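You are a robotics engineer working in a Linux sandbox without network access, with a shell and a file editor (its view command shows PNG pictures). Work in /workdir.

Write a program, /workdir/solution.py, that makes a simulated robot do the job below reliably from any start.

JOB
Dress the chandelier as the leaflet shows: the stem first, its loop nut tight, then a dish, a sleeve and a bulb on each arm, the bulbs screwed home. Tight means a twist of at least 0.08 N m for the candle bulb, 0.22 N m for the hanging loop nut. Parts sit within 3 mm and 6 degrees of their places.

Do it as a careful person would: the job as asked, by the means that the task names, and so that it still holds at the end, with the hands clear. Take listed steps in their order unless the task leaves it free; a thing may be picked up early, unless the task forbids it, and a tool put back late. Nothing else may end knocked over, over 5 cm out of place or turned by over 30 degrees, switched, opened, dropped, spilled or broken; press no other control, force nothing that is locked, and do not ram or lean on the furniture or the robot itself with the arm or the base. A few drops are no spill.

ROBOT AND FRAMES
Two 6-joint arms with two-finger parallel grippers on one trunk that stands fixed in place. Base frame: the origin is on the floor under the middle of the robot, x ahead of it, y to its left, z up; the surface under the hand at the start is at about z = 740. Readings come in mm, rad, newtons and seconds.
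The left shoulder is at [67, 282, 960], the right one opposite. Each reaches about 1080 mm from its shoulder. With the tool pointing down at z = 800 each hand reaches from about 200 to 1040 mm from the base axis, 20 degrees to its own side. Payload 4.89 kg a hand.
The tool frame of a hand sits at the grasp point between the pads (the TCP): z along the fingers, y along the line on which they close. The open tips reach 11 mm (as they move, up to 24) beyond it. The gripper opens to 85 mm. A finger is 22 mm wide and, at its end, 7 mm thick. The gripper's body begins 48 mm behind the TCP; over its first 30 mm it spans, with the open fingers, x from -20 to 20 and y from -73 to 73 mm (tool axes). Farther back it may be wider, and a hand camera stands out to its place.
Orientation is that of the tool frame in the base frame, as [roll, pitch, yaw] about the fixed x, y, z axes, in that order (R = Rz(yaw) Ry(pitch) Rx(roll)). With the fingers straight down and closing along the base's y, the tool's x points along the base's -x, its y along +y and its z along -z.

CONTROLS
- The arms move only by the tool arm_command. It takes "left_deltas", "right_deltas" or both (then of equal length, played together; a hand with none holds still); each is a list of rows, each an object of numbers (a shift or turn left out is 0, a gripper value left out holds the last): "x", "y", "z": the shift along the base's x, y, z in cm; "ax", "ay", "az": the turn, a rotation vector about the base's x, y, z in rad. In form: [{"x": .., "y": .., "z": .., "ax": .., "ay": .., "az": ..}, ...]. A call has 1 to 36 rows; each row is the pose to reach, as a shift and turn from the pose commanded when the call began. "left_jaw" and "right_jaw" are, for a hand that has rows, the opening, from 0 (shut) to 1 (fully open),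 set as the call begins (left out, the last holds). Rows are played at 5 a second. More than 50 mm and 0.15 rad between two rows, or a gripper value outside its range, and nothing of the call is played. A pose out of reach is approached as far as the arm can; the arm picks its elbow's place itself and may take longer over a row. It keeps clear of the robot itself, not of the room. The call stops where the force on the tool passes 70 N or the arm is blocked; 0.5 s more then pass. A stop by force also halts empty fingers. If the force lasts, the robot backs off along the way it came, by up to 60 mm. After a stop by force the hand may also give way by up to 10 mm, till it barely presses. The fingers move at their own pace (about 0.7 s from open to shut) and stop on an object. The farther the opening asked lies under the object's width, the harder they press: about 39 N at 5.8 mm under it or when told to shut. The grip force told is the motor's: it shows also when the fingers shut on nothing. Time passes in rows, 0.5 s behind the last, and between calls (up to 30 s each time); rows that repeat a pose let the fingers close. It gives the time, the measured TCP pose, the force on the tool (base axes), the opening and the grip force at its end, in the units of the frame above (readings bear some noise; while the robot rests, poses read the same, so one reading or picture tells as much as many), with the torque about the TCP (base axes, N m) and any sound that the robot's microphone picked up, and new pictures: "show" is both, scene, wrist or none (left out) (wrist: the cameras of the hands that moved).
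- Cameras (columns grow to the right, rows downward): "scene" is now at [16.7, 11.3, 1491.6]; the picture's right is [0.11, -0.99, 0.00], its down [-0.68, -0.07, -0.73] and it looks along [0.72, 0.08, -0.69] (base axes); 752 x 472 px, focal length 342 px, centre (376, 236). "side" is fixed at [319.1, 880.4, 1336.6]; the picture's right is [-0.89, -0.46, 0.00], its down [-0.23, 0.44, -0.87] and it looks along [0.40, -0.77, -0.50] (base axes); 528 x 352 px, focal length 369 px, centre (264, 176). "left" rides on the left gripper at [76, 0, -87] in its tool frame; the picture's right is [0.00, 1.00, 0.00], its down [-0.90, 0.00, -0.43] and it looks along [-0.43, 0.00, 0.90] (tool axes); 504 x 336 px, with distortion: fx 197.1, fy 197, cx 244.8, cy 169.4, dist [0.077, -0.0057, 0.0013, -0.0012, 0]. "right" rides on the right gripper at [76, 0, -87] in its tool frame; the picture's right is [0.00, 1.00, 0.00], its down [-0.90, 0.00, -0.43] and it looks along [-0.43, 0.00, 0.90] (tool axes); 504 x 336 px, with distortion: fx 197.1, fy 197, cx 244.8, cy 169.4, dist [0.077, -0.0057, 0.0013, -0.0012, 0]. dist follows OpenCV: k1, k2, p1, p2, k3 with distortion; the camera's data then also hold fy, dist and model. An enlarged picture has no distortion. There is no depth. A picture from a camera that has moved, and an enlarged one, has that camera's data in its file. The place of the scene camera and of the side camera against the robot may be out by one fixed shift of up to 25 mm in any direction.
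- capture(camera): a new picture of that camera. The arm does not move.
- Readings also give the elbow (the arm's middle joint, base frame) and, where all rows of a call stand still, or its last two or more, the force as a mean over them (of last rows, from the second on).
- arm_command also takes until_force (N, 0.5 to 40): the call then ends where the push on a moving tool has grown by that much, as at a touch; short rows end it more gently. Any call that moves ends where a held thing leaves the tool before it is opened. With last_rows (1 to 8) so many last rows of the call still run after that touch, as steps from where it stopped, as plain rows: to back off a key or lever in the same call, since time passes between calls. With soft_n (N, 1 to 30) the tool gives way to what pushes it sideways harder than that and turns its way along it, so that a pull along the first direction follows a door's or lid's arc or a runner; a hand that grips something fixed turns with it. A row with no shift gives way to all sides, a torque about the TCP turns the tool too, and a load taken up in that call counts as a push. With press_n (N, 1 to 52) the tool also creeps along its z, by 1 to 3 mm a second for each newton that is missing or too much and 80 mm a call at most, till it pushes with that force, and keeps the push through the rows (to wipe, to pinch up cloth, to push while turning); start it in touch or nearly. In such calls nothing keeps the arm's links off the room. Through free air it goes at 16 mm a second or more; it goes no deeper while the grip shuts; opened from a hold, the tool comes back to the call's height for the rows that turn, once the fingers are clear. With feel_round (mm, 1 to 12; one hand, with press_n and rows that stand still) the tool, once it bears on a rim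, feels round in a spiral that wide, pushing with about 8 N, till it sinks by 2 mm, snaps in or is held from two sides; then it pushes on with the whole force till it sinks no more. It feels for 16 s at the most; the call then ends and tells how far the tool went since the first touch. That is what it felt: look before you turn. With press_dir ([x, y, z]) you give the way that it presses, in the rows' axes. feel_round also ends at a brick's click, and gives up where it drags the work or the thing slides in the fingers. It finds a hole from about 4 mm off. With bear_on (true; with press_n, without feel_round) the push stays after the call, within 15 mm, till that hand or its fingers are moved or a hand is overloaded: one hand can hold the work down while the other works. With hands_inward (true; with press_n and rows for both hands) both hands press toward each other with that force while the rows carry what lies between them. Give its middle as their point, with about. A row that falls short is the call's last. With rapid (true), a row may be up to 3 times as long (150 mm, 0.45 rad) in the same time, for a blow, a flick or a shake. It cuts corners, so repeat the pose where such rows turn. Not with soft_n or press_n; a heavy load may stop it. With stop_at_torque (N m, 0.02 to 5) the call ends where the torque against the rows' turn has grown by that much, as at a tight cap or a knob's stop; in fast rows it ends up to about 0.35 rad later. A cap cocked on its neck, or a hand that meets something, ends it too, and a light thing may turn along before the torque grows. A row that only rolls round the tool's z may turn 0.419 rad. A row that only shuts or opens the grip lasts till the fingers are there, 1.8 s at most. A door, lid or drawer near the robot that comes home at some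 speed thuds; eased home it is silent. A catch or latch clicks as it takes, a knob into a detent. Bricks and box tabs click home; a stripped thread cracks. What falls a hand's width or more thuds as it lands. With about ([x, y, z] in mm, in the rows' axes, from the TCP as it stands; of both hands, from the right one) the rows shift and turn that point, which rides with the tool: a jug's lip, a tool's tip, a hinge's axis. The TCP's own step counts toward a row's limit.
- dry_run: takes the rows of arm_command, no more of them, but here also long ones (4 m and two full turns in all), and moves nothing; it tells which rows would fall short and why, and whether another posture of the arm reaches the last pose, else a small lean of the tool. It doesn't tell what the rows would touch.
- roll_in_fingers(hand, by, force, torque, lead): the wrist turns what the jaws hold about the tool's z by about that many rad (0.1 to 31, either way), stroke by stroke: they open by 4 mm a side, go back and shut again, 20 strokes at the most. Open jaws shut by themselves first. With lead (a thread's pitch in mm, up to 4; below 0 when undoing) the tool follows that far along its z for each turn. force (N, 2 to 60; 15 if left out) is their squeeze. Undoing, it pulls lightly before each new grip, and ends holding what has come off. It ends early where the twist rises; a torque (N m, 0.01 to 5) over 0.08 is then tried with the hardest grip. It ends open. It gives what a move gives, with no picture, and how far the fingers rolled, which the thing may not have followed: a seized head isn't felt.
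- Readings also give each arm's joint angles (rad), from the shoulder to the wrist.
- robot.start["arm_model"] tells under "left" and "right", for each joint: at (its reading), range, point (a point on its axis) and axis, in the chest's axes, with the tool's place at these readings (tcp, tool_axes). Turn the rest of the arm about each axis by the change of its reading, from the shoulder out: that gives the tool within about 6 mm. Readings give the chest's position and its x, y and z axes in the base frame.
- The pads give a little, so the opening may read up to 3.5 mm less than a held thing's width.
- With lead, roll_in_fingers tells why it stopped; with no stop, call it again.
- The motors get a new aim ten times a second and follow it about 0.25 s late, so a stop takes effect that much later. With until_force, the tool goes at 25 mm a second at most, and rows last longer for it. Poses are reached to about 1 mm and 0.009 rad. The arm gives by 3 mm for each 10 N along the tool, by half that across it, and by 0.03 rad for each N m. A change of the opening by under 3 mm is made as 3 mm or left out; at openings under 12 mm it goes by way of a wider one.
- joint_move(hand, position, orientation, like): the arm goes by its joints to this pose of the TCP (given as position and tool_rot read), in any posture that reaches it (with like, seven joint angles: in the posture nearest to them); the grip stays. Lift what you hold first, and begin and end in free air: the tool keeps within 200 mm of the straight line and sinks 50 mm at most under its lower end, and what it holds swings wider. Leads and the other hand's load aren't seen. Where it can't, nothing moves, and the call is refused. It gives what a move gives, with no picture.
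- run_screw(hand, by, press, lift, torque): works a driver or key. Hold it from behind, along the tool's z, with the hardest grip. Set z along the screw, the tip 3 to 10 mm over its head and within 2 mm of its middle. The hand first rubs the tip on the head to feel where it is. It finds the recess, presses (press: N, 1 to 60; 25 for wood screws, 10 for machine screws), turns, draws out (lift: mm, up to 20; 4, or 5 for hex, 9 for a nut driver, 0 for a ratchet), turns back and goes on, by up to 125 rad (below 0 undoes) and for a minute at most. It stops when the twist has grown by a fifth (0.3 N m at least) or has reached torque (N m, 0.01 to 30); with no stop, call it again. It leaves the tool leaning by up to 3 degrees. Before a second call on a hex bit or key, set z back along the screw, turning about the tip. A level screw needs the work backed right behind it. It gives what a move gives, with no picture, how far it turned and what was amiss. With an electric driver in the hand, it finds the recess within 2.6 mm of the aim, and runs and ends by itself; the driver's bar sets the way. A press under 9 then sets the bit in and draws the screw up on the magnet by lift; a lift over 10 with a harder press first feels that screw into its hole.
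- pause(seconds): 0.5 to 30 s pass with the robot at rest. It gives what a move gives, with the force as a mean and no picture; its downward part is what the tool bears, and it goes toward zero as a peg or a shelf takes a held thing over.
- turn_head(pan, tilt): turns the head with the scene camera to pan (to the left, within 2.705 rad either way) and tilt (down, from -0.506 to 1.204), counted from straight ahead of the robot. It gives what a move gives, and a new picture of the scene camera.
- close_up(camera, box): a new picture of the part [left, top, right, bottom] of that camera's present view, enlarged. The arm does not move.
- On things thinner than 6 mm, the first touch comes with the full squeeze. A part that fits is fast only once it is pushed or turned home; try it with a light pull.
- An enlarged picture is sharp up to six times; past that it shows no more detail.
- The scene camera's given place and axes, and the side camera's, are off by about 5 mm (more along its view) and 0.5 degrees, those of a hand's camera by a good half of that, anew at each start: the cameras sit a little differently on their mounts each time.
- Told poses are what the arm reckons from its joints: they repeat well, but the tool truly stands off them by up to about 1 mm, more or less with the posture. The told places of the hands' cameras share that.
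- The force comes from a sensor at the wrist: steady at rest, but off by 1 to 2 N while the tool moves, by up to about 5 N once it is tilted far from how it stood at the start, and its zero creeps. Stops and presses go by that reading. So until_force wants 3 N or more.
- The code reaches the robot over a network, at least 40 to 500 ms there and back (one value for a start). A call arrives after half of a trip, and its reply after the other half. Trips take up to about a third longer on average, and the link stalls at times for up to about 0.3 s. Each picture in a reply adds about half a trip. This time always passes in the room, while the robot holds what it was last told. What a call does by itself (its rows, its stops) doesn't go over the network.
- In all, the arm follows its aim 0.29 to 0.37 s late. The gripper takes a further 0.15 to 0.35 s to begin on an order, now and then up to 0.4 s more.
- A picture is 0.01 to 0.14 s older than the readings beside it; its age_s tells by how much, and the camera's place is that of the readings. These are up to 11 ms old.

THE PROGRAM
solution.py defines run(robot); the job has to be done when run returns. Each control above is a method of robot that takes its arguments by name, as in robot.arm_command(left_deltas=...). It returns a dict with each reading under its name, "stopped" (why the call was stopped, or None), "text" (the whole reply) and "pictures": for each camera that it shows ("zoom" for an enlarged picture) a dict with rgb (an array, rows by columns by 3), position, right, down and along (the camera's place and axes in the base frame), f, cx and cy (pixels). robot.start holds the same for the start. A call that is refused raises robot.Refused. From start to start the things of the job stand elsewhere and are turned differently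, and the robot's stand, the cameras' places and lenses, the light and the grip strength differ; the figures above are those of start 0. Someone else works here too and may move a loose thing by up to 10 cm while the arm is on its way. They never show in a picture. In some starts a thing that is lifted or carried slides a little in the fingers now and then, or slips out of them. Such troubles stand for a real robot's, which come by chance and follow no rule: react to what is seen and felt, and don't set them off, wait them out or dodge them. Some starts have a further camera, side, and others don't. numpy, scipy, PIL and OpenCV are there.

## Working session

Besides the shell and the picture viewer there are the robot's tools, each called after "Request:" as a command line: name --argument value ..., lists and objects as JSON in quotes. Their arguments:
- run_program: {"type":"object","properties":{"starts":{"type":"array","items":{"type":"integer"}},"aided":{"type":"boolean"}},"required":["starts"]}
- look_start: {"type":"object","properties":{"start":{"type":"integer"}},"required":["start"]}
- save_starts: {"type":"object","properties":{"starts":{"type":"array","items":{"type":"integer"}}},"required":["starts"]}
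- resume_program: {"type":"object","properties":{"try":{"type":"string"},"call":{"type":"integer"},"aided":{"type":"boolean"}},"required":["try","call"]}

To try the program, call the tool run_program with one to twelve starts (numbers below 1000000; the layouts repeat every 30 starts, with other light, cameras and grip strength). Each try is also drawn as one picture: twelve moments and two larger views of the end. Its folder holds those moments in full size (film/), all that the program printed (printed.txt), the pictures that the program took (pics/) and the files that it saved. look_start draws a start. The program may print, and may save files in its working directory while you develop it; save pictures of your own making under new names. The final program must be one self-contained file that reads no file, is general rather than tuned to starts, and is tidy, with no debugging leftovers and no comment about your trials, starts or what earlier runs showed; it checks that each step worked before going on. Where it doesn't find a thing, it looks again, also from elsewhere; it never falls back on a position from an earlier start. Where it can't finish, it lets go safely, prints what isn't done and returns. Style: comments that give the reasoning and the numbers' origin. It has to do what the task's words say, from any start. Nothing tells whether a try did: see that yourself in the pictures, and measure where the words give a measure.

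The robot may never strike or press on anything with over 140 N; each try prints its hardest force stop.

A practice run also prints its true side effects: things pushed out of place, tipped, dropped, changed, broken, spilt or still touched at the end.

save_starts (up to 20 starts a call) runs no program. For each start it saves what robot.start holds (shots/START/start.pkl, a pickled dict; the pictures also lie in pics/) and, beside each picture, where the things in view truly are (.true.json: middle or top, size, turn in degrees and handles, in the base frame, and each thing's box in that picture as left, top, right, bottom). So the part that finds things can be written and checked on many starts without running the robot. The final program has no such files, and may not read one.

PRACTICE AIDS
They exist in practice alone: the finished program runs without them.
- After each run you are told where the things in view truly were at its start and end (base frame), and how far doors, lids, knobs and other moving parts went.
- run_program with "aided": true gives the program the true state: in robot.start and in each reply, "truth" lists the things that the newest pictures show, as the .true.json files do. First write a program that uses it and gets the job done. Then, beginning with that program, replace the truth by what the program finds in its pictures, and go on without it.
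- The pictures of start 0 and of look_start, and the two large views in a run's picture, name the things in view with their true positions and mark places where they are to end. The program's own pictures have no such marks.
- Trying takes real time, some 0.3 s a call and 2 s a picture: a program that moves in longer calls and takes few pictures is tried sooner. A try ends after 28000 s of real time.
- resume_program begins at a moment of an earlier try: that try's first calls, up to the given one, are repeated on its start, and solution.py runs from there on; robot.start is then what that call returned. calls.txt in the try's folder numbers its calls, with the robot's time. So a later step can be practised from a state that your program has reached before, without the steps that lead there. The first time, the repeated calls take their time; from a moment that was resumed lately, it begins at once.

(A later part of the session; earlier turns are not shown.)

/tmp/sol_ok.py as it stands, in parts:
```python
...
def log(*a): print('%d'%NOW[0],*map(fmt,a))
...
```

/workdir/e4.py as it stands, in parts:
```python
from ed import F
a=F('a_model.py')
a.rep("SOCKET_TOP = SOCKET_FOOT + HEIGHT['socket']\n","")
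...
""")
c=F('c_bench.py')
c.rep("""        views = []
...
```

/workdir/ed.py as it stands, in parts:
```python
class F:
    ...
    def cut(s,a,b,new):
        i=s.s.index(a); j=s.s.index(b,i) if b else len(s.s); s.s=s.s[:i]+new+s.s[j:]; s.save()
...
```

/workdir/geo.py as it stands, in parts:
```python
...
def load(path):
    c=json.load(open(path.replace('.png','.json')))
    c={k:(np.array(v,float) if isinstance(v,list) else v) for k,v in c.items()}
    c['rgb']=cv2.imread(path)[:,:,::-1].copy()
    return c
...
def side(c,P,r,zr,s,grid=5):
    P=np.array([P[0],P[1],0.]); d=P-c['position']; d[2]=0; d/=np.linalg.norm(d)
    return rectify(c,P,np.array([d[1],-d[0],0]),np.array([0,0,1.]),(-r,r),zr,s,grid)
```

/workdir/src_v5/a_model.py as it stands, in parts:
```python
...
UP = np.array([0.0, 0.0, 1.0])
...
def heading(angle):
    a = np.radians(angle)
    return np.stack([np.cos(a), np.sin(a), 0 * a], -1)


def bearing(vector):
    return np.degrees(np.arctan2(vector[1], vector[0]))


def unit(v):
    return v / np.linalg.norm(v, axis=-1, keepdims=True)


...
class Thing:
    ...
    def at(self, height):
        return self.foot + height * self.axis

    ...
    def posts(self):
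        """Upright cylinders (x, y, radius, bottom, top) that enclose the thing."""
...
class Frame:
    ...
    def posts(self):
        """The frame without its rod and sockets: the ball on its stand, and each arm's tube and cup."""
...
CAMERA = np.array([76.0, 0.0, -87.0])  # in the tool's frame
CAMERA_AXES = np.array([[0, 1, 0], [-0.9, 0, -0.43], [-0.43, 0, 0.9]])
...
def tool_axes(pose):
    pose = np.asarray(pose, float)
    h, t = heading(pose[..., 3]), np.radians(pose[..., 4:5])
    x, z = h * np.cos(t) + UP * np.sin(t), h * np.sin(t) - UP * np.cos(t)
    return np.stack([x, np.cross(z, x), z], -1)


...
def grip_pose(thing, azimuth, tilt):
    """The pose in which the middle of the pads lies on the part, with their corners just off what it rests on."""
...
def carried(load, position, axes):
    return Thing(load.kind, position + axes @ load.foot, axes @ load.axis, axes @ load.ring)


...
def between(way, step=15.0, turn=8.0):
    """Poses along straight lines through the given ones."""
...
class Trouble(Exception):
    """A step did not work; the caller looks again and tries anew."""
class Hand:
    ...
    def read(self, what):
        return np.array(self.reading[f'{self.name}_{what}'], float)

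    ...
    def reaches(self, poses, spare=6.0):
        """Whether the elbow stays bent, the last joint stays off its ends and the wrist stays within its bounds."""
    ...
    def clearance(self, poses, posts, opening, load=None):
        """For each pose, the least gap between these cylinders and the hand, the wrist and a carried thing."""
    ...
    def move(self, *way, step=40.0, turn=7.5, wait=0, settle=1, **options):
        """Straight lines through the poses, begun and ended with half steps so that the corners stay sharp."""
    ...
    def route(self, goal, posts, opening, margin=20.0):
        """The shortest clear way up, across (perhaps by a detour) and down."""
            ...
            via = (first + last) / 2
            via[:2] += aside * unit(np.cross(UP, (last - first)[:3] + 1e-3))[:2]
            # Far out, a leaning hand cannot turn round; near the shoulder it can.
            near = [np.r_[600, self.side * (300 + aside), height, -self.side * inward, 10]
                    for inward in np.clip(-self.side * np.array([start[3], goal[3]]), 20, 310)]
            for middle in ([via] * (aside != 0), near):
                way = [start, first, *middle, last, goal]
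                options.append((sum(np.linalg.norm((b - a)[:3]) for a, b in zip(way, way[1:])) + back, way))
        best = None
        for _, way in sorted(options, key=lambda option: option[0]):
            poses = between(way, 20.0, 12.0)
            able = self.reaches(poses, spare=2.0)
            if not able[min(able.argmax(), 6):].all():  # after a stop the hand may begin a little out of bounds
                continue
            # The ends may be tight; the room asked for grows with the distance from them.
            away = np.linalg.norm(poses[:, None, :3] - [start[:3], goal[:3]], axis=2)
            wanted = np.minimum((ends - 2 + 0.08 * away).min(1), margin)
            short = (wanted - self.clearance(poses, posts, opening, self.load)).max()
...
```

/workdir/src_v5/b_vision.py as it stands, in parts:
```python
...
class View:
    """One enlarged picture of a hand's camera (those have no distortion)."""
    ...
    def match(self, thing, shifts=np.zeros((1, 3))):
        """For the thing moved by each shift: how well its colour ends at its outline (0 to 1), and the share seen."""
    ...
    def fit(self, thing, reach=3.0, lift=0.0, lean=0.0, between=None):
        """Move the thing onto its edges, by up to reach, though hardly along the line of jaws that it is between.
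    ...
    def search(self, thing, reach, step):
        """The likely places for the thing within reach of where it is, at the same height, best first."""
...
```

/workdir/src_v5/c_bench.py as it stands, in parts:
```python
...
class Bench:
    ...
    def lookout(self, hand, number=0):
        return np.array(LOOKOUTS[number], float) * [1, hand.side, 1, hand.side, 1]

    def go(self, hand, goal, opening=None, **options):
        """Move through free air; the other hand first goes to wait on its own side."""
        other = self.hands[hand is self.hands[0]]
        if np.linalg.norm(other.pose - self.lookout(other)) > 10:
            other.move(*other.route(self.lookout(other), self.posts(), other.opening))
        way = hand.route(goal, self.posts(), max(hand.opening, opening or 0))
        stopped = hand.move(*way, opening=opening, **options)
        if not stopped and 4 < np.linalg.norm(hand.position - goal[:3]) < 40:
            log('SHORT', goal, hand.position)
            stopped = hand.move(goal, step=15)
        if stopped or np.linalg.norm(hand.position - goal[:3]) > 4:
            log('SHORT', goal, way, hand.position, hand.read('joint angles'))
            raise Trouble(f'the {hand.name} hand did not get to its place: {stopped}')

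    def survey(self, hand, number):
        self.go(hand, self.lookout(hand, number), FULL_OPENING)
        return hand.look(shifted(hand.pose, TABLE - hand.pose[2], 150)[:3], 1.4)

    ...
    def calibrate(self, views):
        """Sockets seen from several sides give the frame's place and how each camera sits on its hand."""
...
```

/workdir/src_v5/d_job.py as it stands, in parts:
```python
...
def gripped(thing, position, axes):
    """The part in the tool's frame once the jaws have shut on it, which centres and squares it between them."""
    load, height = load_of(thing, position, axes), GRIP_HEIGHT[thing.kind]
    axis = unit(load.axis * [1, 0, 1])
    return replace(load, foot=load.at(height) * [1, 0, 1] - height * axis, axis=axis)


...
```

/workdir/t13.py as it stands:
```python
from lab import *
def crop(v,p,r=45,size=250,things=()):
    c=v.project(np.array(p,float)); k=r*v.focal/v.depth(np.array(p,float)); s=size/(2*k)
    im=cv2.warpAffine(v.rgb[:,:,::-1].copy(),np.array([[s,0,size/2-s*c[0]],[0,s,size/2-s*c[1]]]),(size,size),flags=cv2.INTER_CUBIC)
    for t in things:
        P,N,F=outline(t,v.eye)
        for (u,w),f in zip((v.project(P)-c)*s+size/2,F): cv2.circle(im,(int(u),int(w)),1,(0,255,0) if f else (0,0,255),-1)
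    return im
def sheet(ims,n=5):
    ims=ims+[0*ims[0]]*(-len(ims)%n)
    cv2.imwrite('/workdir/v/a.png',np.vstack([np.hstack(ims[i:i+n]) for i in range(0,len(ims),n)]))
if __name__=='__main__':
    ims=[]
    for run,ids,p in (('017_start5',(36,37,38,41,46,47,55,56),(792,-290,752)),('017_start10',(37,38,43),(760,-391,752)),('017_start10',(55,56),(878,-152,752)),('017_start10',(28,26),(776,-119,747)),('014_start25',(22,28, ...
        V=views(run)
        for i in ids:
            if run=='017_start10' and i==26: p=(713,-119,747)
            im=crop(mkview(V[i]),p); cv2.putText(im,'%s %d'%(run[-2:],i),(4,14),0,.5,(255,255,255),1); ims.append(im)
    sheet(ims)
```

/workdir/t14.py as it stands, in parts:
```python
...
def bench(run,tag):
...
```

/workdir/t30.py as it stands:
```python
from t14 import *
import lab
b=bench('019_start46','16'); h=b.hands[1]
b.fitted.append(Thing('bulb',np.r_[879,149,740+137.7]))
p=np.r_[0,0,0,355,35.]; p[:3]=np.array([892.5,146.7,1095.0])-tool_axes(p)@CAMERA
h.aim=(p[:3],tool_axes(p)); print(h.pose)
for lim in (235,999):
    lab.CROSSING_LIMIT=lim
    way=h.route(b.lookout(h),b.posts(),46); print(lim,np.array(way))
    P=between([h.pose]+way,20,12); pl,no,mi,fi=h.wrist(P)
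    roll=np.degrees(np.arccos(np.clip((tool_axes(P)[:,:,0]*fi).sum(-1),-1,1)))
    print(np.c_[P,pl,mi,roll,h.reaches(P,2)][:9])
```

```bash
cd /workdir && cat > e5.py <<'E'
from ed import F
a=F('a_model.py')
a.cut("        best = None\n        for _, way in sorted(options",None,'''        flawed = []
        for _, way in sorted(options, key=lambda option: option[0]):
            poses = between(way, 20.0, 12.0)
            able = self.reaches(poses[1:], spare=2.0)
            late = able.argmax()  # a hand that was stopped out of bounds may need some steps to get back within them
            if not able[late:].all():
                continue
            # The ends may be tight; the room asked for grows with the distance from them.
            away = np.linalg.norm(poses[:, None, :3] - [start[:3], goal[:3]], axis=2)
            wanted = np.minimum((ends - 2 + 0.08 * away).min(1), margin)
            short = (wanted - self.clearance(poses, posts, opening, self.load)).max()
            if short <= 0 and not late:
                return way[1:]
            if short <= 8:
                flawed.append((late, max(short, 0), way[1:]))
        if not flawed:
            raise Trouble(f'there is no clear way for the {self.name} hand')
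        return min(flawed, key=lambda option: option[:2])[2]
''')
c=F('c_bench.py')
c.cut("    def go(self","    def survey(",'''    def travel(self, hand, goal, opening=None):
        """Move through free air. An arm that falls short sets out anew from where it is."""
        for _ in range(3):
            stopped = hand.move(*hand.route(goal, self.posts(), max(hand.opening, opening or 0)), opening=opening)
            if stopped:
                raise Trouble(f'the {hand.name} hand was {stopped}')
            if np.linalg.norm(hand.position - goal[:3]) < 4:
                return
            log('SHORT', goal, hand.position, hand.pose, hand.read('joint angles'), hand.reading['text'][-300:])
        raise Trouble(f'the {hand.name} hand did not get to its place')

    def go(self, hand, goal, opening=None):
        """Travel, once the other hand waits on its own side."""
        other = self.hands[hand is self.hands[0]]
        if np.linalg.norm(other.pose - self.lookout(other)) > 10:
            self.travel(other, self.lookout(other))
        self.travel(hand, goal, opening)

''')
E
python3 e5.py; grep -n "self.go(" src/*_*.py | grep "=" | cut -c1-160; python3 t30.py | head -8; ls runs/021_start77/pics | tr '\n' ' ' | sed 's/[0-9]*_zoom.json //g' | cut -c1-900; sed -n 75,175p runs/021_start77/calls.txt | sed 's/ s arm_command//; s/ s close_up/ PIC/' | tr '\n' ';'
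```

```text
[880.19 147.78 980.14 355.    35.  ]
235 [[ 839.08  119.32 1090.    355.     35.  ]
 [ 600.   -370.   1090.    310.     10.  ]
 [ 600.   -370.   1090.     20.     10.  ]
 [ 590.03 -401.73 1090.     10.     30.  ]
 [ 640.   -400.   1060.     10.     30.  ]]
[[ 880.19  147.78  980.14  355.     35.     31.77  741.85  159.88 1178.47   31.48    0.  ]
 [ 874.32  143.71  995.84  355.     35.     31.75  735.98  155.81 1194.16   31.45    1.  ]
000_left.json 000_left.png 000_right.json 000_right.png 000_scene.json 000_scene.png 000_side.json 000_side.png 005_zoom.png 007_zoom.png 009_zoom.png 012_zoom.png 014_zoom.png 016_zoom.png 020_zoom.png 023_zoom.png 025_zoom.png 028_zoom.png 035_zoom.png 040_zoom.png 043_zoom.png 050_zoom.png 055_zoom.png 058_zoom.png 064_zoom.png 069_zoom.png 072_zoom.png 078_zoom.png 083_zoom.png 087_zoom.png 094_zoom.png 100_zoom.png 105_zoom.png 118_zoom.png 122_zoom.png 129_zoom.png 135_zoom.png 140_zoom.png 152_zoom.png 155_zoom.png 160_zoom.png 165_zoom.png 168_zoom.png 214_zoom.png 219_zoom.png 224_zoom.png 226_zoom.png 231_zoom.png 235_zoom.png 238_zoom.png 244_zoom.png 249_zoom.png 252_zoom.png 257_zoom.png 262_zoom.png 264_zoom.png 269_zoom.png 273_zoom.png 276_zoom.png 281_zoom.png 285_zoom.png 287_zoom.png 293_zoom.png 297_zoom.png 299_zoom.png 305_zoom.png 310_zoom.png 313_zoom.png 318_zoom
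75 217.4;76 219.2;77 221.0;78 221.1 PIC;79 223.8;80 227.4;81 229.2;82 230.9;83 231.0 PIC;84 233.8;85 237.2;86 238.9;87 246.9;88 249.1;89 254.1;90 257.2;91 265.3;92 267.5;93 267.6 PIC;94 280.6;95 282.8;96 282.9 PIC;97 294.1;98 296.1;99 298.2;100 306.3;101 308.5;102 308.6 PIC;103 311.3;104 314.9;105 316.7;106 318.5;107 318.6 PIC;108 321.2;109 324.5;110 326.3;111 328.0;112 328.1 PIC;113 330.6;114 333.9;115 335.7;116 343.7;117 345.9;118 350.8;119 354.4;120 362.4;121 364.5;122 364.7 PIC;123 373.2;124 373.3 PIC;125 384.5;126 385.8;127 388.2;128 392.3;129 392.4 PIC;130 394.9;131 398.0;132 400.7;133 400.8 PIC;134 405.1;135 408.7;136 408.8 PIC;137 411.1;138 414.1;139 418.4;140 422.6;141 426.4;142 430.5;143 434.1;144 438.2;145 441.8;146 446.4;147 450.8;148 455.3;149 459.7;150 464.1;151 467.6;152 470.4;153 474.6;154 477.5;155 486.7;156 493.8;157 496.0;158 497.8;159 498.9;160 500.1;161 501.2;162 502.4;163 503.6;164 504.7;165 505.9;166 507.1;167 508.2;168 509.4;169 510.5;170 511.7;171 512.8;172 514.0;173 516.1;174 520.3;175 522.2;
```

```bash
cd /workdir && cat > psheet.py <<'E'
import sys,cv2,numpy as np,json
run=sys.argv[1]; ims=[]
for n in sys.argv[2:]:
    im=cv2.imread(f'/workdir/runs/{run}/pics/{int(n):03d}_zoom.png'); im=cv2.resize(im,(420,280),interpolation=cv2.INTER_AREA); cv2.putText(im,n,(4,16),0,.6,(255,255,255),2); ims.append(im)
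ims+=[0*ims[0]]*(-len(ims)%4)
cv2.imwrite('/workdir/v/a.png',np.vstack([np.hstack(ims[i:i+4]) for i in range(0,len(ims),4)]))
E
python3 psheet.py 021_start77 69 72 78 83 87 94 100 105 118 122 129 135 140 152 155 160 165 168; sed -n 52,76p runs/021_start77/calls.txt | sed 's/ s arm_command//; s/ s close_up/ PIC/' | tr '\n' ';'; cat runs/021_start77/printed.txt
```

```text
52 154.4;53 154.6 PIC;54 159.1;55 159.2 PIC;56 164.9;57 166.7;58 169.1;59 172.2;60 172.3 PIC;61 174.3;62 177.6;63 180.4;64 180.5 PIC;65 189.4;66 191.5;67 191.7 PIC;68 197.1;69 198.4;70 200.6;71 208.9;72 211.1;73 211.2 PIC;74 213.9;75 217.4;76 219.2;Trying again, since the nut does not go on.
Trying again, since the nut does not go on.
The chandelier is dressed.
```

View /workdir/v/a.png

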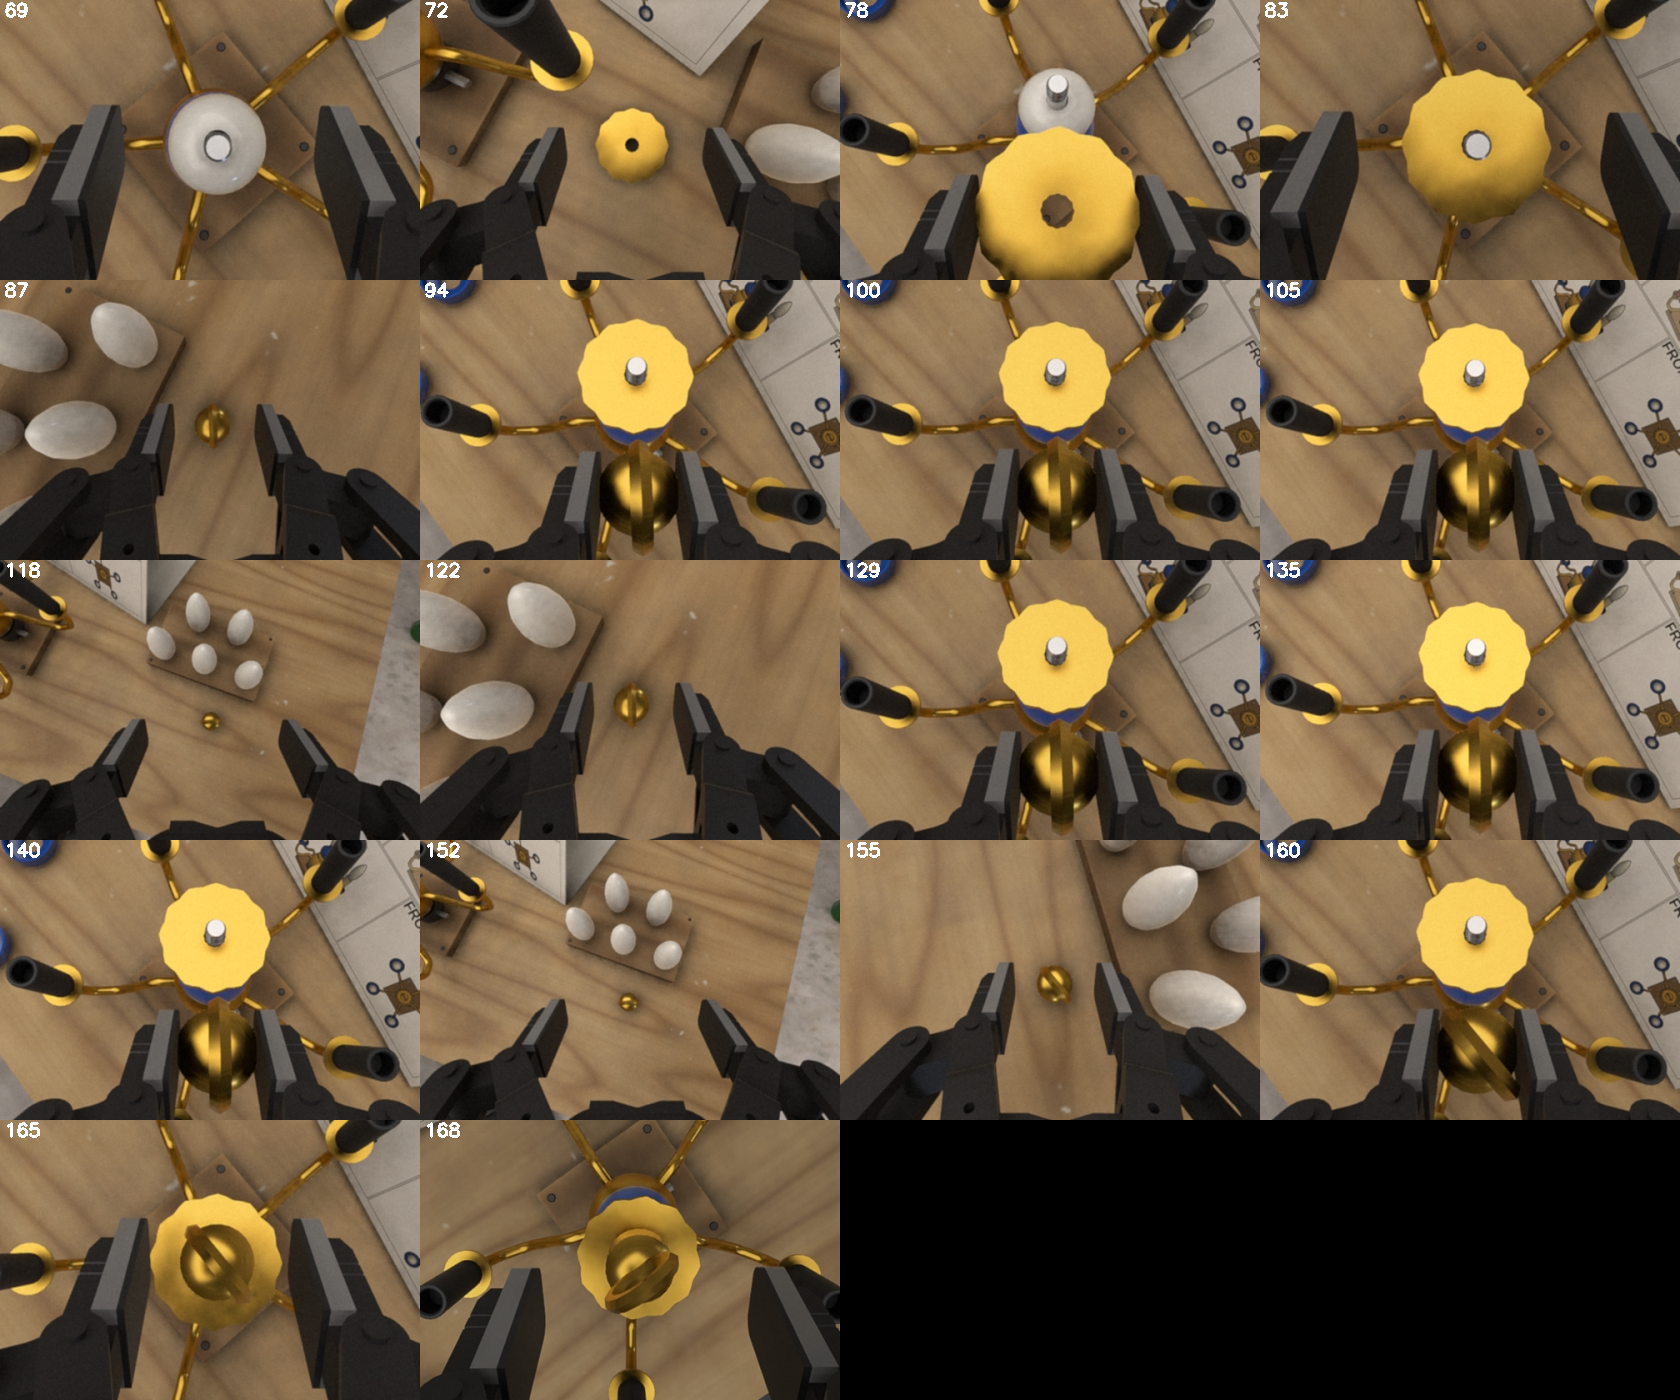

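```bash
cd /workdir && cat > rv.py <<'E'
from t14 import *
import json
def rview(run,n,opening,mount=np.zeros(6)):
    p=json.load(open(f'/workdir/runs/{run}/pics/{n:03d}_zoom.json')); p['rgb']=cv2.imread(f'/workdir/runs/{run}/pics/{n:03d}_zoom.png')[:,:,::-1].copy()
    C=np.array([p[k] for k in('right','down','along')]); A=Rotation.from_matrix(C.T@unit(CAMERA_AXES)).as_matrix()
    pos=np.array(p['position'])-A@CAMERA
    v=View(p,pos,A,opening,mount); v.rgb=p['rgb']; v.pos=pos; return v
def mounts(run):
    ns=sorted(int(f[-12:-9]) for f in glob.glob(f'/workdir/runs/{run}/pics/*_zoom.png'))[3:9]
    b=bench('019_start46','00'); b.frame=Frame(np.r_[840,30,740.],0.)
    for h in b.hands: h.mount=np.zeros(6)
    b.calibrate([(i//3,rview(run,n,85)) for i,n in enumerate(ns)]); return b
E
cat > t31.py <<'E'
from rv import *
run='021_start77'; b=mounts(run); m=b.hands[1].mount
ims=[]
for n in (94,100,105,129,135,140,160):
    v=rview(run,n,27,m); A=v.tool_axes; az=bearing(A[:,1])+90; tilt=np.degrees(np.arctan2(A[:,2]@heading(az),-A[2,2]))
    t=Thing('nut',np.r_[0,0,740.],ring=heading(az)); g=grip_pose(t,az,round(tilt/5)*5); load=gripped(t,g[:3],tool_axes(g)); guess=carried(load,v.pos,A)
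    out=[]
    for slide,reach in itertools.product((0,6,12),(2.5,8)):
        f=v.fit(replace(guess,foot=guess.foot-slide*UP),reach,lift=3,lean=2,between=A[:,1]); out.append((f.score-.08*(slide>0),f))
    print(n,v.pos.round(1),round(az),round(tilt),' | '.join('%.2f dz%.1f'%(f.score,(f.foot-guess.foot)[2]) for _,f in out))
    if n in(94,129,160): ims+=[crop(v,guess.at(15),25,400,[f]) for f in(out[0][1],max(out,key=lambda o:o[0])[1])]
sheet(ims,4)
E
python3 t31.py; grep -h beside runs/01[6-9]*/printed.txt | python3 -c "
import sys,re,numpy as np
z=[float(re.search(r'held \[\s*(\S+)\s+(\S+)\s+(\S+?)\s*\]',l)[3]) for l in sys.stdin]
print(len(z),np.percentile(z,[0,1,5,50,95,99,100]),sorted(z)[:25])"
```

```text
calib [839.5   28.88 740.  ] -0.032395895951409175 [array([-1.  , -3.8 ,  5.  , -0.13, -0.12,  0.11]), array([-0.08, -2.88,  1.99,  0.01, -0.23, -0.29])] 29
94 [801.7 -17.1 994.9] 50 35 0.64 dz-0.2 | 0.64 dz-0.2 | 0.69 dz-6.5 | 0.69 dz-6.5 | 0.38 dz-12.2 | 0.38 dz-12.2
100 [ 800.8  -17.  1002. ] 50 35 0.67 dz-0.3 | 0.67 dz-0.3 | 0.73 dz-6.7 | 0.73 dz-6.7 | 0.67 dz-12.0 | 0.67 dz-12.0
105 [ 800.  -17. 1003.] 50 35 0.71 dz-0.5 | 0.71 dz-0.5 | 0.74 dz-7.1 | 0.74 dz-7.1 | 0.70 dz-12.1 | 0.70 dz-12.1
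129 [801.1 -17.3 994.8] 50 35 0.63 dz-0.4 | 0.63 dz-0.4 | 0.71 dz-6.4 | 0.71 dz-6.4 | 0.68 dz-12.4 | 0.68 dz-12.4
135 [ 800.9  -17.6 1001.3] 50 35 0.60 dz-0.0 | 0.60 dz-0.0 | 0.66 dz-6.7 | 0.66 dz-6.7 | 0.68 dz-12.1 | 0.68 dz-12.1
140 [ 800.8  -17.2 1002. ] 50 35 0.60 dz-0.4 | 0.60 dz-0.4 | 0.71 dz-6.9 | 0.71 dz-6.9 | 0.68 dz-12.1 | 0.68 dz-12.1
160 [801.4 -15.9 994.5] 50 35 0.70 dz0.3 | 0.39 dz0.7 | 0.52 dz-6.2 | 0.52 dz-6.2 | 0.52 dz-11.6 | 0.44 dz-12.2
440 [-12.2    -6.483  -1.5     0.      1.405   2.932   5.9  ] [-12.2, -10.9, -7.1, -6.7, -6.6, -6.3, -6.3, -6.0, -4.6, -3.7, -2.9, -2.1, -2.0, -1.9, -1.8, -1.7, -1.7, -1.7, -1.6, -1.6, -1.5, -1.5, -1.5, -1.5, -1.4]
```

View /workdir/v/a.png

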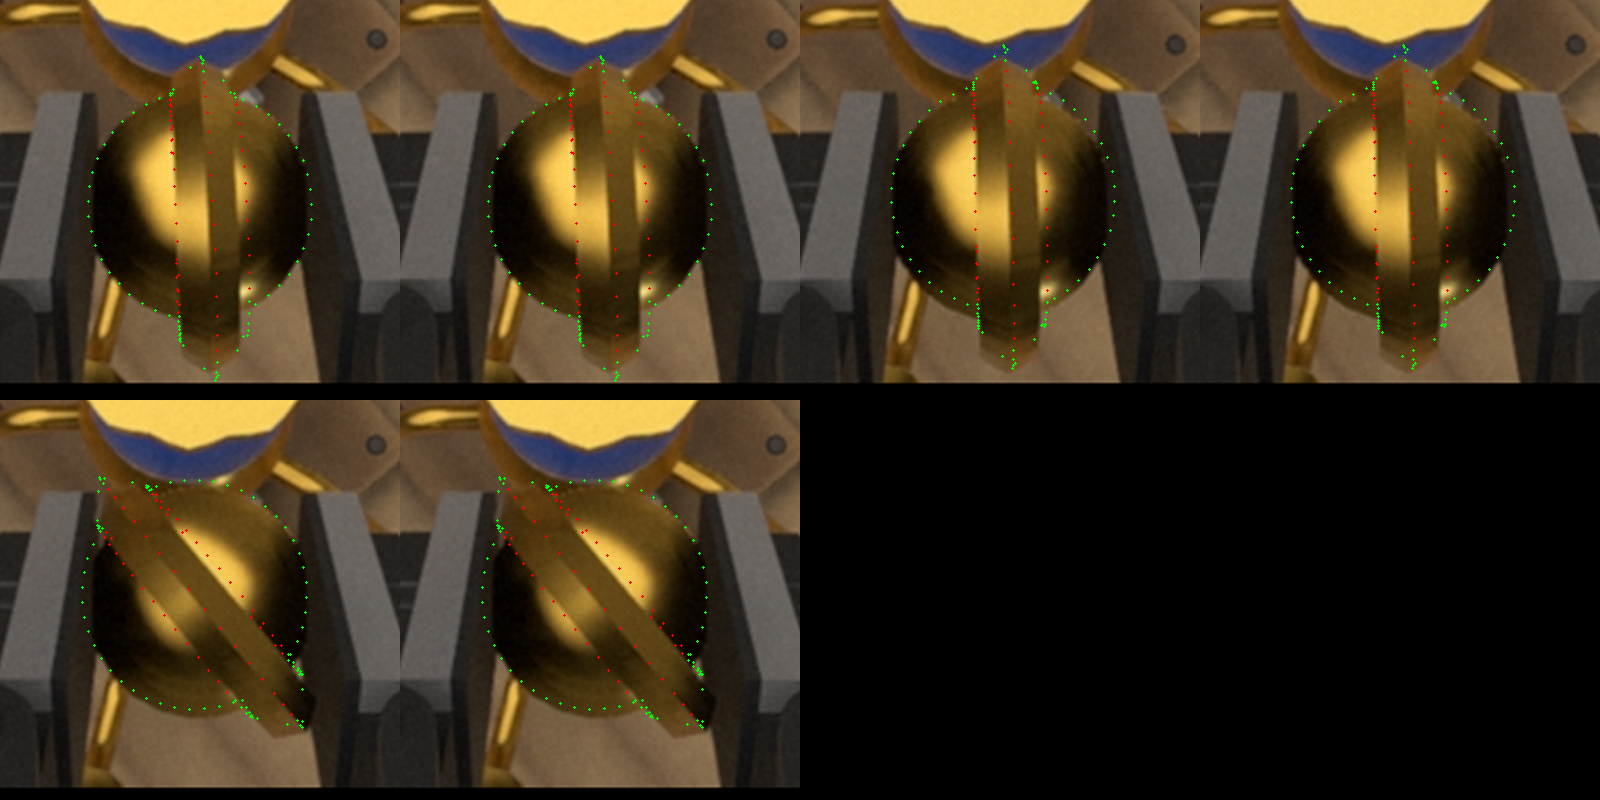

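```bash
cd /workdir && python3 - <<'E'
import re,glob
for f in sorted(glob.glob('runs/01[4-9]*/printed.txt')):
    L=open(f).read().splitlines(); kind=''
    for i,l in enumerate(L):
        m=re.search(r' plan (\w+)\[.*',l)
        if m: kind=m[1]+(' lying' if 'slope' in l else '')
        m=re.search(r'beside.*held \[\s*(\S+)\s+(\S+)\s+(\S+?)\s*\]',l)
        if m:
            d=[x for x in L[i+1:i+40] if re.match(r'\d+ ',x)]; k=next((j for j,x in enumerate(d) if not re.match(r'\d+ (down|feel)',x)),0)
            downs=[re.search(r'down (\S+) of (\S+)',x) for x in d[:k]]; downs=[float(x[1])-float(x[2]) for x in downs if x]
            if abs(float(m[3]))>2.4 or downs and abs(downs[-1])>3: print(f[5:-12],kind,l[l.index('held'):l.index('target')],['%.1f'%x for x in downs],d[k][:50] if d else '')
E
```

```text
014_start0 vase held [-0.7  0.5  0.5] [0.5 0.2] 0.63  ['-3.5'] 120 after 14 [0.6 1.  2.4] 0.76 [ 5.2 10. ]
014_start0 bead held [-0.4  0.8  1.9] [0.4 0. ] 0.78  ['-5.1'] 151 after 17 [0.1 0.6 4.1] 0.83 [ 4.5 10. ]
014_start1 vase held [1.1 0.7 1. ] [-0.5 -0.6] 0.68  ['-4.1'] 111 after 14 [ 0.  -0.   2.7] 0.63 [ 6.2 10. ]
014_start1 bead held [1.  0.1 1.2] [0.4 0.1] 0.72  ['-4.4'] 137 after 17 [0.5 0.4 4.8] 0.80 [ 4.7 10. ]
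014_start25 vase held [-0.8  1.1  0.6] [-0.4 -0.7] 0.67  ['-3.5'] 125 after 14 [ 0.9 -0.4  1.6] 0.62 [ 6.7 10. ]
014_start25 bead held [-0.4  0.4  1.3] [ 0.  -0.5] 0.79  ['-4.2'] 156 after 17 [1.1 0.4 4.3] 0.82 [ 4.8 10. ]
014_start3 vase held [-0.3  1.6  0.7] [ 0.4 -0.8] 0.68  ['-107.5', '-3.8'] 113 after 14 [ 0.5 -0.2  3.1] 0.65 [ 6.4 10. ]
014_start3 bead held [0.7 1.1 1.5] [-0.  -0.2] 0.78  ['-4.2'] 142 after 17 [0.4 0.5 4.3] 0.83 [ 4.8 10. ]
015_start120 bulb held [-0.4 -1.1 -0.9] [-0.1  0.1] 0.68 0.68  ['-4.5', '-4.5', '-4.4'] 945 beside 61 az 355.00 9.00 held [-0.4  0.7 -6.2]
015_start120 bulb held [-0.4  0.7 -6.2] [0.1 0.3] 0.73 0.57  ['1.5'] 954 after 62 [1.  0.3 0.9] 0.92 -0.00
016_start1 nut held [-0.4 -0.2 -6. ] [ 0.8 -0. ] 0.71 0.51  ['-0.5'] 203 after 24 [ 0.5  0.1 -0.4] 0.65 0.40
016_start1 dish held [-0.3 -0.1 -6.6] [0.3 0.1] 0.76 0.49  ['-63.6', '0.8'] 356 after 28 [ 0.9  0.7 -1.1] 0.75 0.00
017_start10 crown held [  1.4   0.3 -10.9] [-0.3  0. ] 0.45 0.30  ['5.4'] 357 beside 30 az 50.00 12.00 held [-0.1  0.2  0.2]
017_start10 crown held [-0.1  0.2  0.2] [ 0.4 -0.3] 0.43 0.43  ['6.4'] 367 beside 31 az 50.00 12.00 held [-0.   0.1  0.5]
017_start10 crown held [-0.   0.1  0.5] [ 0.3 -0.8] 0.43 0.43  ['6.2'] 374 TROUBLE the crown does not go on [[[ 835.3   2
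017_start10 nut held [ 1.6  5.1 -0.1] [-0.7  0.3] 0.51 0.51  ['-7.6', '-7.4', '-6.9'] 496 beside 40 az 50.00 12.00 held [-0.1 -0.4 -0.3]
017_start10 nut held [-0.1 -0.4 -0.3] [-0.3  0.5] 0.47 0.47  ['-6.8', '-6.8', '-7.0'] 526 beside 41 az 50.00 12.00 held [ 0.4  0.3 -0. ]
017_start10 nut held [ 0.4  0.3 -0. ] [-0.3  0.7] 0.46 0.46  ['-6.6', '-6.5', '-7.0'] 554 TROUBLE the nut does not go on [[[836.8  19.2 
017_start10 nut held [1.4 4.7 0.1] [0.  0.1] 0.44 0.44  ['-7.6', '-7.6', '-7.2'] 630 beside 46 az 50.00 12.00 held [-0.4 -0.   0.1]
017_start10 nut held [-0.4 -0.   0.1] [0.1 0.2] 0.49 0.49  ['-7.5', '-7.4', '-7.1'] 660 beside 47 az 50.00 12.00 held [-0.2 -0.4  0.2]
017_start10 nut held [-0.2 -0.4  0.2] [0.1 0.6] 0.44 0.44  ['-7.7', '-7.7', '-7.3'] 689 TROUBLE the nut does not go on [[[832.6  23.1 
017_start10 nut held [ 2.5  4.6 -6.3] [-0.4 -0.1] 0.48 0.39  ['-0.8'] 737 SOUND thud
017_start10 sleeve held [-0.2  0.2  5.1] [ 0.  -0.4] 0.85 0.85  ['-58.2', '2.3'] 1007 after 74 [ 0.1 -1.2 -0.9] 0.87 -0.00
017_start10 sleeve held [-0.2  0.1  4.9] [ 0.1 -0.2] 0.89 0.89  ['2.2'] 1075 after 79 [-0.  -1.  -0.9] 0.88 -0.00
017_start5 nut held [3.1 4.3 0.5] [0.  0.3] 0.49 0.49  ['-8.5', '-8.5', '-7.3'] 517 beside 43 az 50.00 12.00 held [3.2 1.8 0.1] [-
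017_start5 nut held [3.2 1.8 0.1] [-0.1 -0. ] 0.39 0.39  ['-8.2', '-8.2', '-6.2', '-5.8'] 548 beside 44 az 50.00 12.00 held [3.4 1.1 0.4] [-
017_start5 nut held [3.4 1.1 0.4] [-0.3  0.1] 0.44 0.44  ['-6.7', '-6.7', '-4.9', '-4.8'] 576 TROUBLE the nut does not go on [[[830.1  19.  
017_start5 nut held [-1.6  1.2 -0.1] [ 0.4 -0.8] 0.42 0.42  ['-8.0', '-7.9', '-6.6'] 674 beside 50 az 50.00 12.00 held [ -2.9   0.2 -12
017_start5 nut held [ -2.9   0.2 -12.2] [ 1.2 -0.6] 0.48 0.39  ['5.4'] 684 beside 51 az 50.00 12.00 held [-1.  -1.9 -0.6]
017_start5 nut held [-1.  -1.9 -0.6] [6.9 7.2] 0.52 0.37  ['5.5'] 692 TROUBLE the nut does not go on [[[ 835.8   19.
017_start5 sleeve held [0.5 0.1 5.5] [-0.3 -0.1] 0.88 0.88  ['2.1'] 1049 after 91 [-0.1  0.3 -1.3] 0.88 0.00
017_start5 sleeve held [0.3 0.1 5.9] [0.2 0.1] 0.86 0.86  ['1.7'] 1114 after 96 [-0.4 -0.5 -1.2] 0.86 0.00
017_start7 bead held [ 1.2  1.2 -1.7] [0.2 0.2] 0.88 0.88  ['-65.0', '-51.6', '5.8'] 1174 beside 80 az 50.00 12.00 held [ 0.1  0.1 -0.4
017_start7 bead held [ 0.1  0.1 -0.4] [-0.2  0.3] 0.88 0.88  ['5.9'] 1186 beside 81 az 50.00 12.00 held [ 0.3 -0.2  0.2
017_start7 bead held [ 0.3 -0.2  0.2] [-0.3  0.3] 0.89 0.89  ['-64.8', '5.7'] 1197 TROUBLE the bead does not go on [[[836.4  25.
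017_start7 bead held [1.8 1.3 0.5] [ 0.2 -0.1] 0.83 0.83  ['6.0'] 1260 beside 85 az 50.00 12.00 held [-0.2  0.7 -0. 
017_start7 bead held [-0.2  0.7 -0. ] [ 0.3 -0.1] 0.80 0.80  ['6.2'] 1272 beside 86 az 50.00 12.00 held [-0.5 -0.6 -0.2
017_start7 bead held [-0.5 -0.6 -0.2] [0.1 0.1] 0.81 0.81  ['6.3'] 1282 TROUBLE the bead does not go on [[[837.6  25.
017_start7 bead held [ 1.   1.7 -0.3] [-0.3  0.5] 0.69 0.69  ['-50.4', '-50.4'] 1350 beside 90 az 50.00 12.00 held [ 0.6 -0.  -0.1
017_start7 bead held [ 0.6 -0.  -0.1] [-1.3  1.1] 0.75 0.75  ['-50.5', '-50.5'] 1360 beside 91 az 50.00 12.00 held [ 0.5 -1.1  0.7
017_start7 bead held [ 0.5 -1.1  0.7] [-2.   1.7] 0.86 0.86  ['4.7'] 1370 after 92 [-1.7 -1.6 -0.5] 0.42 0.00
017_start7 crown held [ 0.6 -0.1 -1.1] [-0.1  0. ] 0.72 0.72  ['5.5'] 1454 beside 99 az 50.00 12.00 held [-0.3  0.1 -0.2
017_start7 crown held [-0.3  0.1 -0.2] [-0.1  0.1] 0.71 0.71  ['6.1'] 1464 beside 100 az 50.00 12.00 held [-0.3 -0.8 -0.
017_start7 crown held [-0.3 -0.8 -0.9] [-0.1  0.1] 0.68 0.68  ['6.4'] 1472 TROUBLE the crown does not go on [[[837.3  26
017_start7 crown held [ 0.2  0.  -2.1] [ 0.1 -0.4] 0.69 0.69  ['6.1'] 1547 beside 106 az 50.00 12.00 held [ 0.1 -0.1 -0.
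017_start7 crown held [ 0.1 -0.1 -0.3] [0.2 0.1] 0.67 0.67  ['6.4'] 1558 beside 107 az 50.00 12.00 held [ 0.3 -0.   0.
017_start7 crown held [ 0.3 -0.   0.1] [-0.  -0.1] 0.68 0.68  ['5.6'] 1565 TROUBLE the crown does not go on [[[836.6  25
017_start7 crown held [ 0.4 -0.  -0.7] [-0.3 -0.2] 0.68 0.68  ['6.1'] 1638 beside 113 az 50.00 12.00 held [-0.1  0.1 -1.
017_start7 crown held [-0.1  0.1 -1.5] [-0.4 -0.4] 0.67 0.67  ['5.8'] 1648 beside 114 az 50.00 12.00 held [0.1 0.3 0.3] 
017_start7 crown held [0.1 0.3 0.3] [0.2 0.1] 0.70 0.70  ['5.7'] 1656 TROUBLE the crown does not go on [[[836.8  25
017_start7 crown held [ 0.6  0.6 -0.7] [-0.3 -0.3] 0.69 0.69  ['6.1'] 1786 beside 125 az 50.00 12.00 held [ 0.2 -0.1  0.
017_start7 crown held [ 0.2 -0.1  0.2] [0.2 0.2] 0.67 0.67  ['5.7'] 1796 beside 126 az 50.00 12.00 held [ 0.4  0.  -0.
017_start7 crown held [ 0.4  0.  -0.1] [-0.2  0. ] 0.67 0.67  ['6.0'] 1804 TROUBLE the crown does not go on [[[836.4  25
017_start7 nut held [1.5 3.5 0.3] [ 0.3 -0.2] 0.50 0.50  ['-7.8', '-7.8', '-7.4'] 1945 beside 134 az 50.00 12.00 held [-1.1  0.7  0.
017_start7 nut held [-1.1  0.7  0.6] [0.3 0.4] 0.46 0.46  ['-8.3', '-8.3', '-8.7'] 1968 beside 135 az 50.00 12.00 held [ 0.9  1.3 -0.
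017_start7 nut held [ 0.9  1.3 -0.2] [ 0.4 -0.1] 0.58 0.58  ['-8.0', '-8.0', '-7.9'] 1997 TROUBLE the nut does not go on [[[833.3  22.3
017_start7 nut held [0.6 4.3 0.3] [ 0.9 -0.3] 0.54 0.54  ['-7.9', '-7.9', '-7.1'] 2068 beside 139 az 50.00 12.00 held [-0.5  1.1  0.
017_start7 nut held [-0.5  1.1  0.5] [ 0.4 -0.4] 0.46 0.46  ['-8.2', '-8.1', '-8.4'] 2099 beside 140 az 50.00 12.00 held [0.3 0.3 0.5] 
017_start7 nut held [0.3 0.3 0.5] [0.6 0.4] 0.49 0.49  ['-8.7', '-8.6', '-8.1'] 2127 TROUBLE the nut does not go on [[[831.3  22.7
017_start7 nut held [ 1.7  4.3 -0.4] [0.2 0.2] 0.47 0.47  ['-7.4', '-7.2', '-7.5'] 2199 beside 144 az 50.00 12.00 held [ 1.   2.  -0.
017_start7 nut held [ 1.   2.  -0.8] [0.6 0.1] 0.42 0.42  ['-6.4', '-6.4', '-6.3'] 2230 beside 145 az 50.00 12.00 held [-0.2  0.2 -0.
017_start7 nut held [-0.2  0.2 -0.5] [ 0.2 -0.1] 0.47 0.47  ['-5.8', '-5.7', '-5.8'] 2258 TROUBLE the nut does not go on [[[838.   18.1
017_start7 nut held [ 2.4  2.3 -0.2] [-0.1 -0.3] 0.56 0.56  ['-7.6', '-7.6', '-6.8'] 2329 beside 149 az 50.00 12.00 held [ 0.4  3.7 -6.
017_start7 nut held [ 0.4  3.7 -6.7] [0.3 0. ] 0.55 0.45  ['-0.1'] 2339 SOUND thud
017_start7 sleeve held [0.5 0.8 3.4] [-0.  -0.4] 0.60 0.60  ['4.0'] 2565 after 165 [-0.1  0.3 -1.7] 0.89 0.00
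017_start9 bead held [ 0.5 -0.1  2.1] [0.2 0.1] 0.82 0.82  ['5.8'] 1271 beside 84 az 50.00 12.00 held [-0.  -0.2  0.5
017_start9 bead held [-0.  -0.2  0.5] [0.2 0.2] 0.83 0.83  ['6.2'] 1284 beside 85 az 50.00 12.00 held [0.1 0.2 0. ] [
017_start9 bead held [0.1 0.2 0. ] [-0.  0.] 0.79 0.79  ['5.6'] 1294 TROUBLE the bead does not go on [[[836.4  25.
017_start9 bead held [ 0.3 -0.3  2. ] [-0.   0.3] 0.82 0.82  ['5.9'] 1348 beside 89 az 50.00 12.00 held [-0.  -0.1  0.5
017_start9 bead held [-0.  -0.1  0.5] [-0.3  0.3] 0.84 0.84  ['6.0'] 1360 beside 90 az 50.00 12.00 held [0.1 0.1 0.2] [
017_start9 bead held [0.1 0.1 0.2] [-0.2  0.3] 0.84 0.84  ['5.5'] 1371 TROUBLE the bead does not go on [[[836.6  26.
017_start9 bead held [ 0.4 -0.8  1.6] [0.1 0.5] 0.83 0.83  ['6.3'] 1428 beside 94 az 50.00 12.00 held [-0.2  0.3  0.5
017_start9 bead held [-0.2  0.3  0.5] [-0.1  0.2] 0.83 0.83  ['5.6'] 1441 beside 95 az 50.00 12.00 held [ 0.1  0.1 -0.1
017_start9 bead held [ 0.1  0.1 -0.1] [-0.1  0.2] 0.82 0.82  ['6.0'] 1451 TROUBLE the bead does not go on [[[836.6  26.
017_start9 bead held [ 0.6 -0.8  1.3] [-0.2  0.6] 0.81 0.81  ['5.7'] 1505 beside 99 az 50.00 12.00 held [-0.2  0.3  0.6
017_start9 bead held [-0.2  0.3  0.6] [-0.1  0.3] 0.81 0.81  ['6.0'] 1517 beside 100 az 50.00 12.00 held [0.1 0.4 0.4] 
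017_start9 bead held [0.1 0.4 0.4] [-0.4  0.2] 0.83 0.83  ['5.9'] 1528 TROUBLE the bead does not go on [[[836.5  26.
017_start9 bead held [ 0.4 -0.3  1.6] [-0.   0.1] 0.82 0.82  ['5.5'] 1583 beside 104 az 50.00 12.00 held [-0.2  0.3  0.
017_start9 bead held [-0.2  0.3  0.9] [-0.   0.1] 0.81 0.81  ['6.6'] 1596 beside 105 az 50.00 12.00 held [-0.8 -0.1 -0.
017_start9 crown held [ 0.6 -0.5 -0.5] [0.  0.2] 0.68 0.68  ['6.4'] 1668 beside 111 az 50.00 12.00 held [-0.   0.3 -0.
017_start9 crown held [-0.   0.3 -0.1] [-0.3  0.2] 0.68 0.68  ['5.9'] 1679 beside 112 az 50.00 12.00 held [-0.2  0.  -0.
017_start9 crown held [-0.2  0.  -0.4] [-0.3  0.2] 0.66 0.66  ['5.7'] 1688 TROUBLE the crown does not go on [[[836.2  25
017_start9 crown held [ 0.5 -0.3 -1.1] [0. 0.] 0.65 0.65  ['6.1'] 1737 beside 116 az 50.00 12.00 held [0.1 0.1 0.3] 
017_start9 crown held [0.1 0.1 0.3] [0.1 0.2] 0.68 0.68  ['5.3'] 1747 beside 117 az 50.00 12.00 held [0.  0.  0.2] 
017_start9 crown held [0.  0.  0.2] [-0.1  0.3] 0.68 0.68  ['6.0'] 1756 TROUBLE the crown does not go on [[[836.5  26
017_start9 crown held [ 0.7 -0.4 -0.5] [-0.1  0.3] 0.67 0.67  ['6.0'] 1803 beside 121 az 50.00 12.00 held [-0.1 -0.1 -1.
017_start9 crown held [-0.1 -0.1 -1. ] [-0.1 -0.1] 0.65 0.65  ['5.7'] 1814 beside 122 az 50.00 12.00 held [-0.2  0.   0.
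017_start9 crown held [-0.2  0.   0. ] [-0.1  0. ] 0.65 0.65  ['6.0'] 1823 TROUBLE the crown does not go on [[[836.8  26
017_start9 crown held [ 0.8 -0.5 -0.8] [-0.1 -0.2] 0.69 0.69  ['6.3'] 1871 beside 126 az 50.00 12.00 held [-0.3  0.3  0.
017_start9 crown held [-0.3  0.3  0.1] [-0.2  0.4] 0.67 0.67  ['6.2'] 1882 beside 127 az 50.00 12.00 held [-0.1 -0.1  0.
017_start9 crown held [-0.1 -0.1  0. ] [-0.1 -0. ] 0.67 0.67  ['6.2'] 1891 TROUBLE the crown does not go on [[[836.3  25
017_start9 crown held [ 0.5 -0.1 -1.1] [-0.  -0.1] 0.65 0.65  ['5.9'] 1940 beside 131 az 50.00 12.00 held [ 0.3  0.1 -0.
017_start9 crown held [ 0.3  0.1 -0.6] [-0.2 -0.3] 0.64 0.64  ['6.1'] 1951 beside 132 az 50.00 12.00 held [0.1 0.1 0.4] 
017_start9 crown held [0.1 0.1 0.4] [0.2 0.1] 0.66 0.66  ['5.8'] 1959 TROUBLE the crown does not go on [[[836.3  25
018_start12 bulb lying held [-3.  -4.6  0.9] [4.9 9.3] 0.61 0.42  ['-4.0', '-3.9', '-3.6'] 1186 beside 83 az 60.00 12.00 held [-0.   0.1 -1.3
018_start15 sleeve lying held [ 0.7 -0.4 -4.6] [ 0.5 -1. ] 0.70 0.70  ['0.2'] 738 after 58 [-0.   0.2 -0.6] 0.87
018_start15 sleeve lying held [ 1.2 -2.7 -7.1] [-0.6  0.4] 0.56 0.35  ['-59.9', '-60.0', '3.3'] 816 after 62 [ 0.3 -0.3 -1. ] 0.87
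018_start16 sleeve lying held [ 1.8  0.8 -2.9] [-0.1 -0.7] 0.70 0.70  ['-60.9', '-60.8', '0.4'] 797 after 61 [ 0.7  0.7 -1. ] 0.89
018_start16 bulb held [-9.1  0.9 -0.4] [ 9.3 -0.7] 0.77 0.29  ['-6.7', '-6.6', '-6.7'] 1093 beside 76 az 355.00 9.00 held [ 0.1  0.3 -0.2
018_start16 bulb held [ 0.1  0.3 -0.2] [0.2 0.3] 0.81 0.81  ['-6.2', '-6.3', '-6.5'] 1123 beside 77 az 355.00 9.00 held [-0.2  0.3  0.5
018_start16 bulb held [-0.2  0.3  0.5] [0.  0.4] 0.81 0.81  ['-6.6', '-6.5', '-6.9'] 1151 TROUBLE the bulb does not go on [[[881.8 149.
018_start16 bulb held [-9.8  1.3  0.1] [ 9.5 -0.6] 0.78 0.30  ['-6.5', '-6.6', '-6.2'] 1270 beside 81 az 355.00 9.00 held [ 0.2 -0.6 -0.2
018_start16 bulb held [ 0.2 -0.6 -0.2] [0.3 0.3] 0.81 0.81  ['-6.3', '-6.2', '-6.0'] 1300 beside 82 az 355.00 9.00 held [0.1 0.  0.1] [
018_start16 bulb held [0.1 0.  0.1] [-0.1  0.3] 0.82 0.82  ['-6.2', '-6.1', '-6.3'] 1328 TROUBLE the bulb does not go on [[[881.2 146.
018_start16 bulb held [-9.8  0.9  0.2] [ 9.6 -0.5] 0.77 0.29  ['-6.5', '-6.5', '-6.4'] 1448 beside 86 az 355.00 9.00 held [ 0.3 -0.2 -0.4
019_start46 bead held [ 0.3 -0.5 -3.7] [ 0.6 -0. ] 0.82 0.82  ['-3.9', '-3.8'] 153 beside 17 az 50.00 12.00 held [-0.1 -0.1 -0.8]
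019_start46 nut held [-0.1 -0.8 -6.3] [0.8 0. ] 0.77 0.64  ['5.8'] 219 beside 25 az 50.00 12.00 held [-0.3  0.1 -0.2]
019_start53 bead held [-0.2 -1.4  0.8] [-0.8 -1.7] 0.76 0.76  ['-3.2'] 165 after 18 [0.1 0.6 4. ] 0.76 1.00
```

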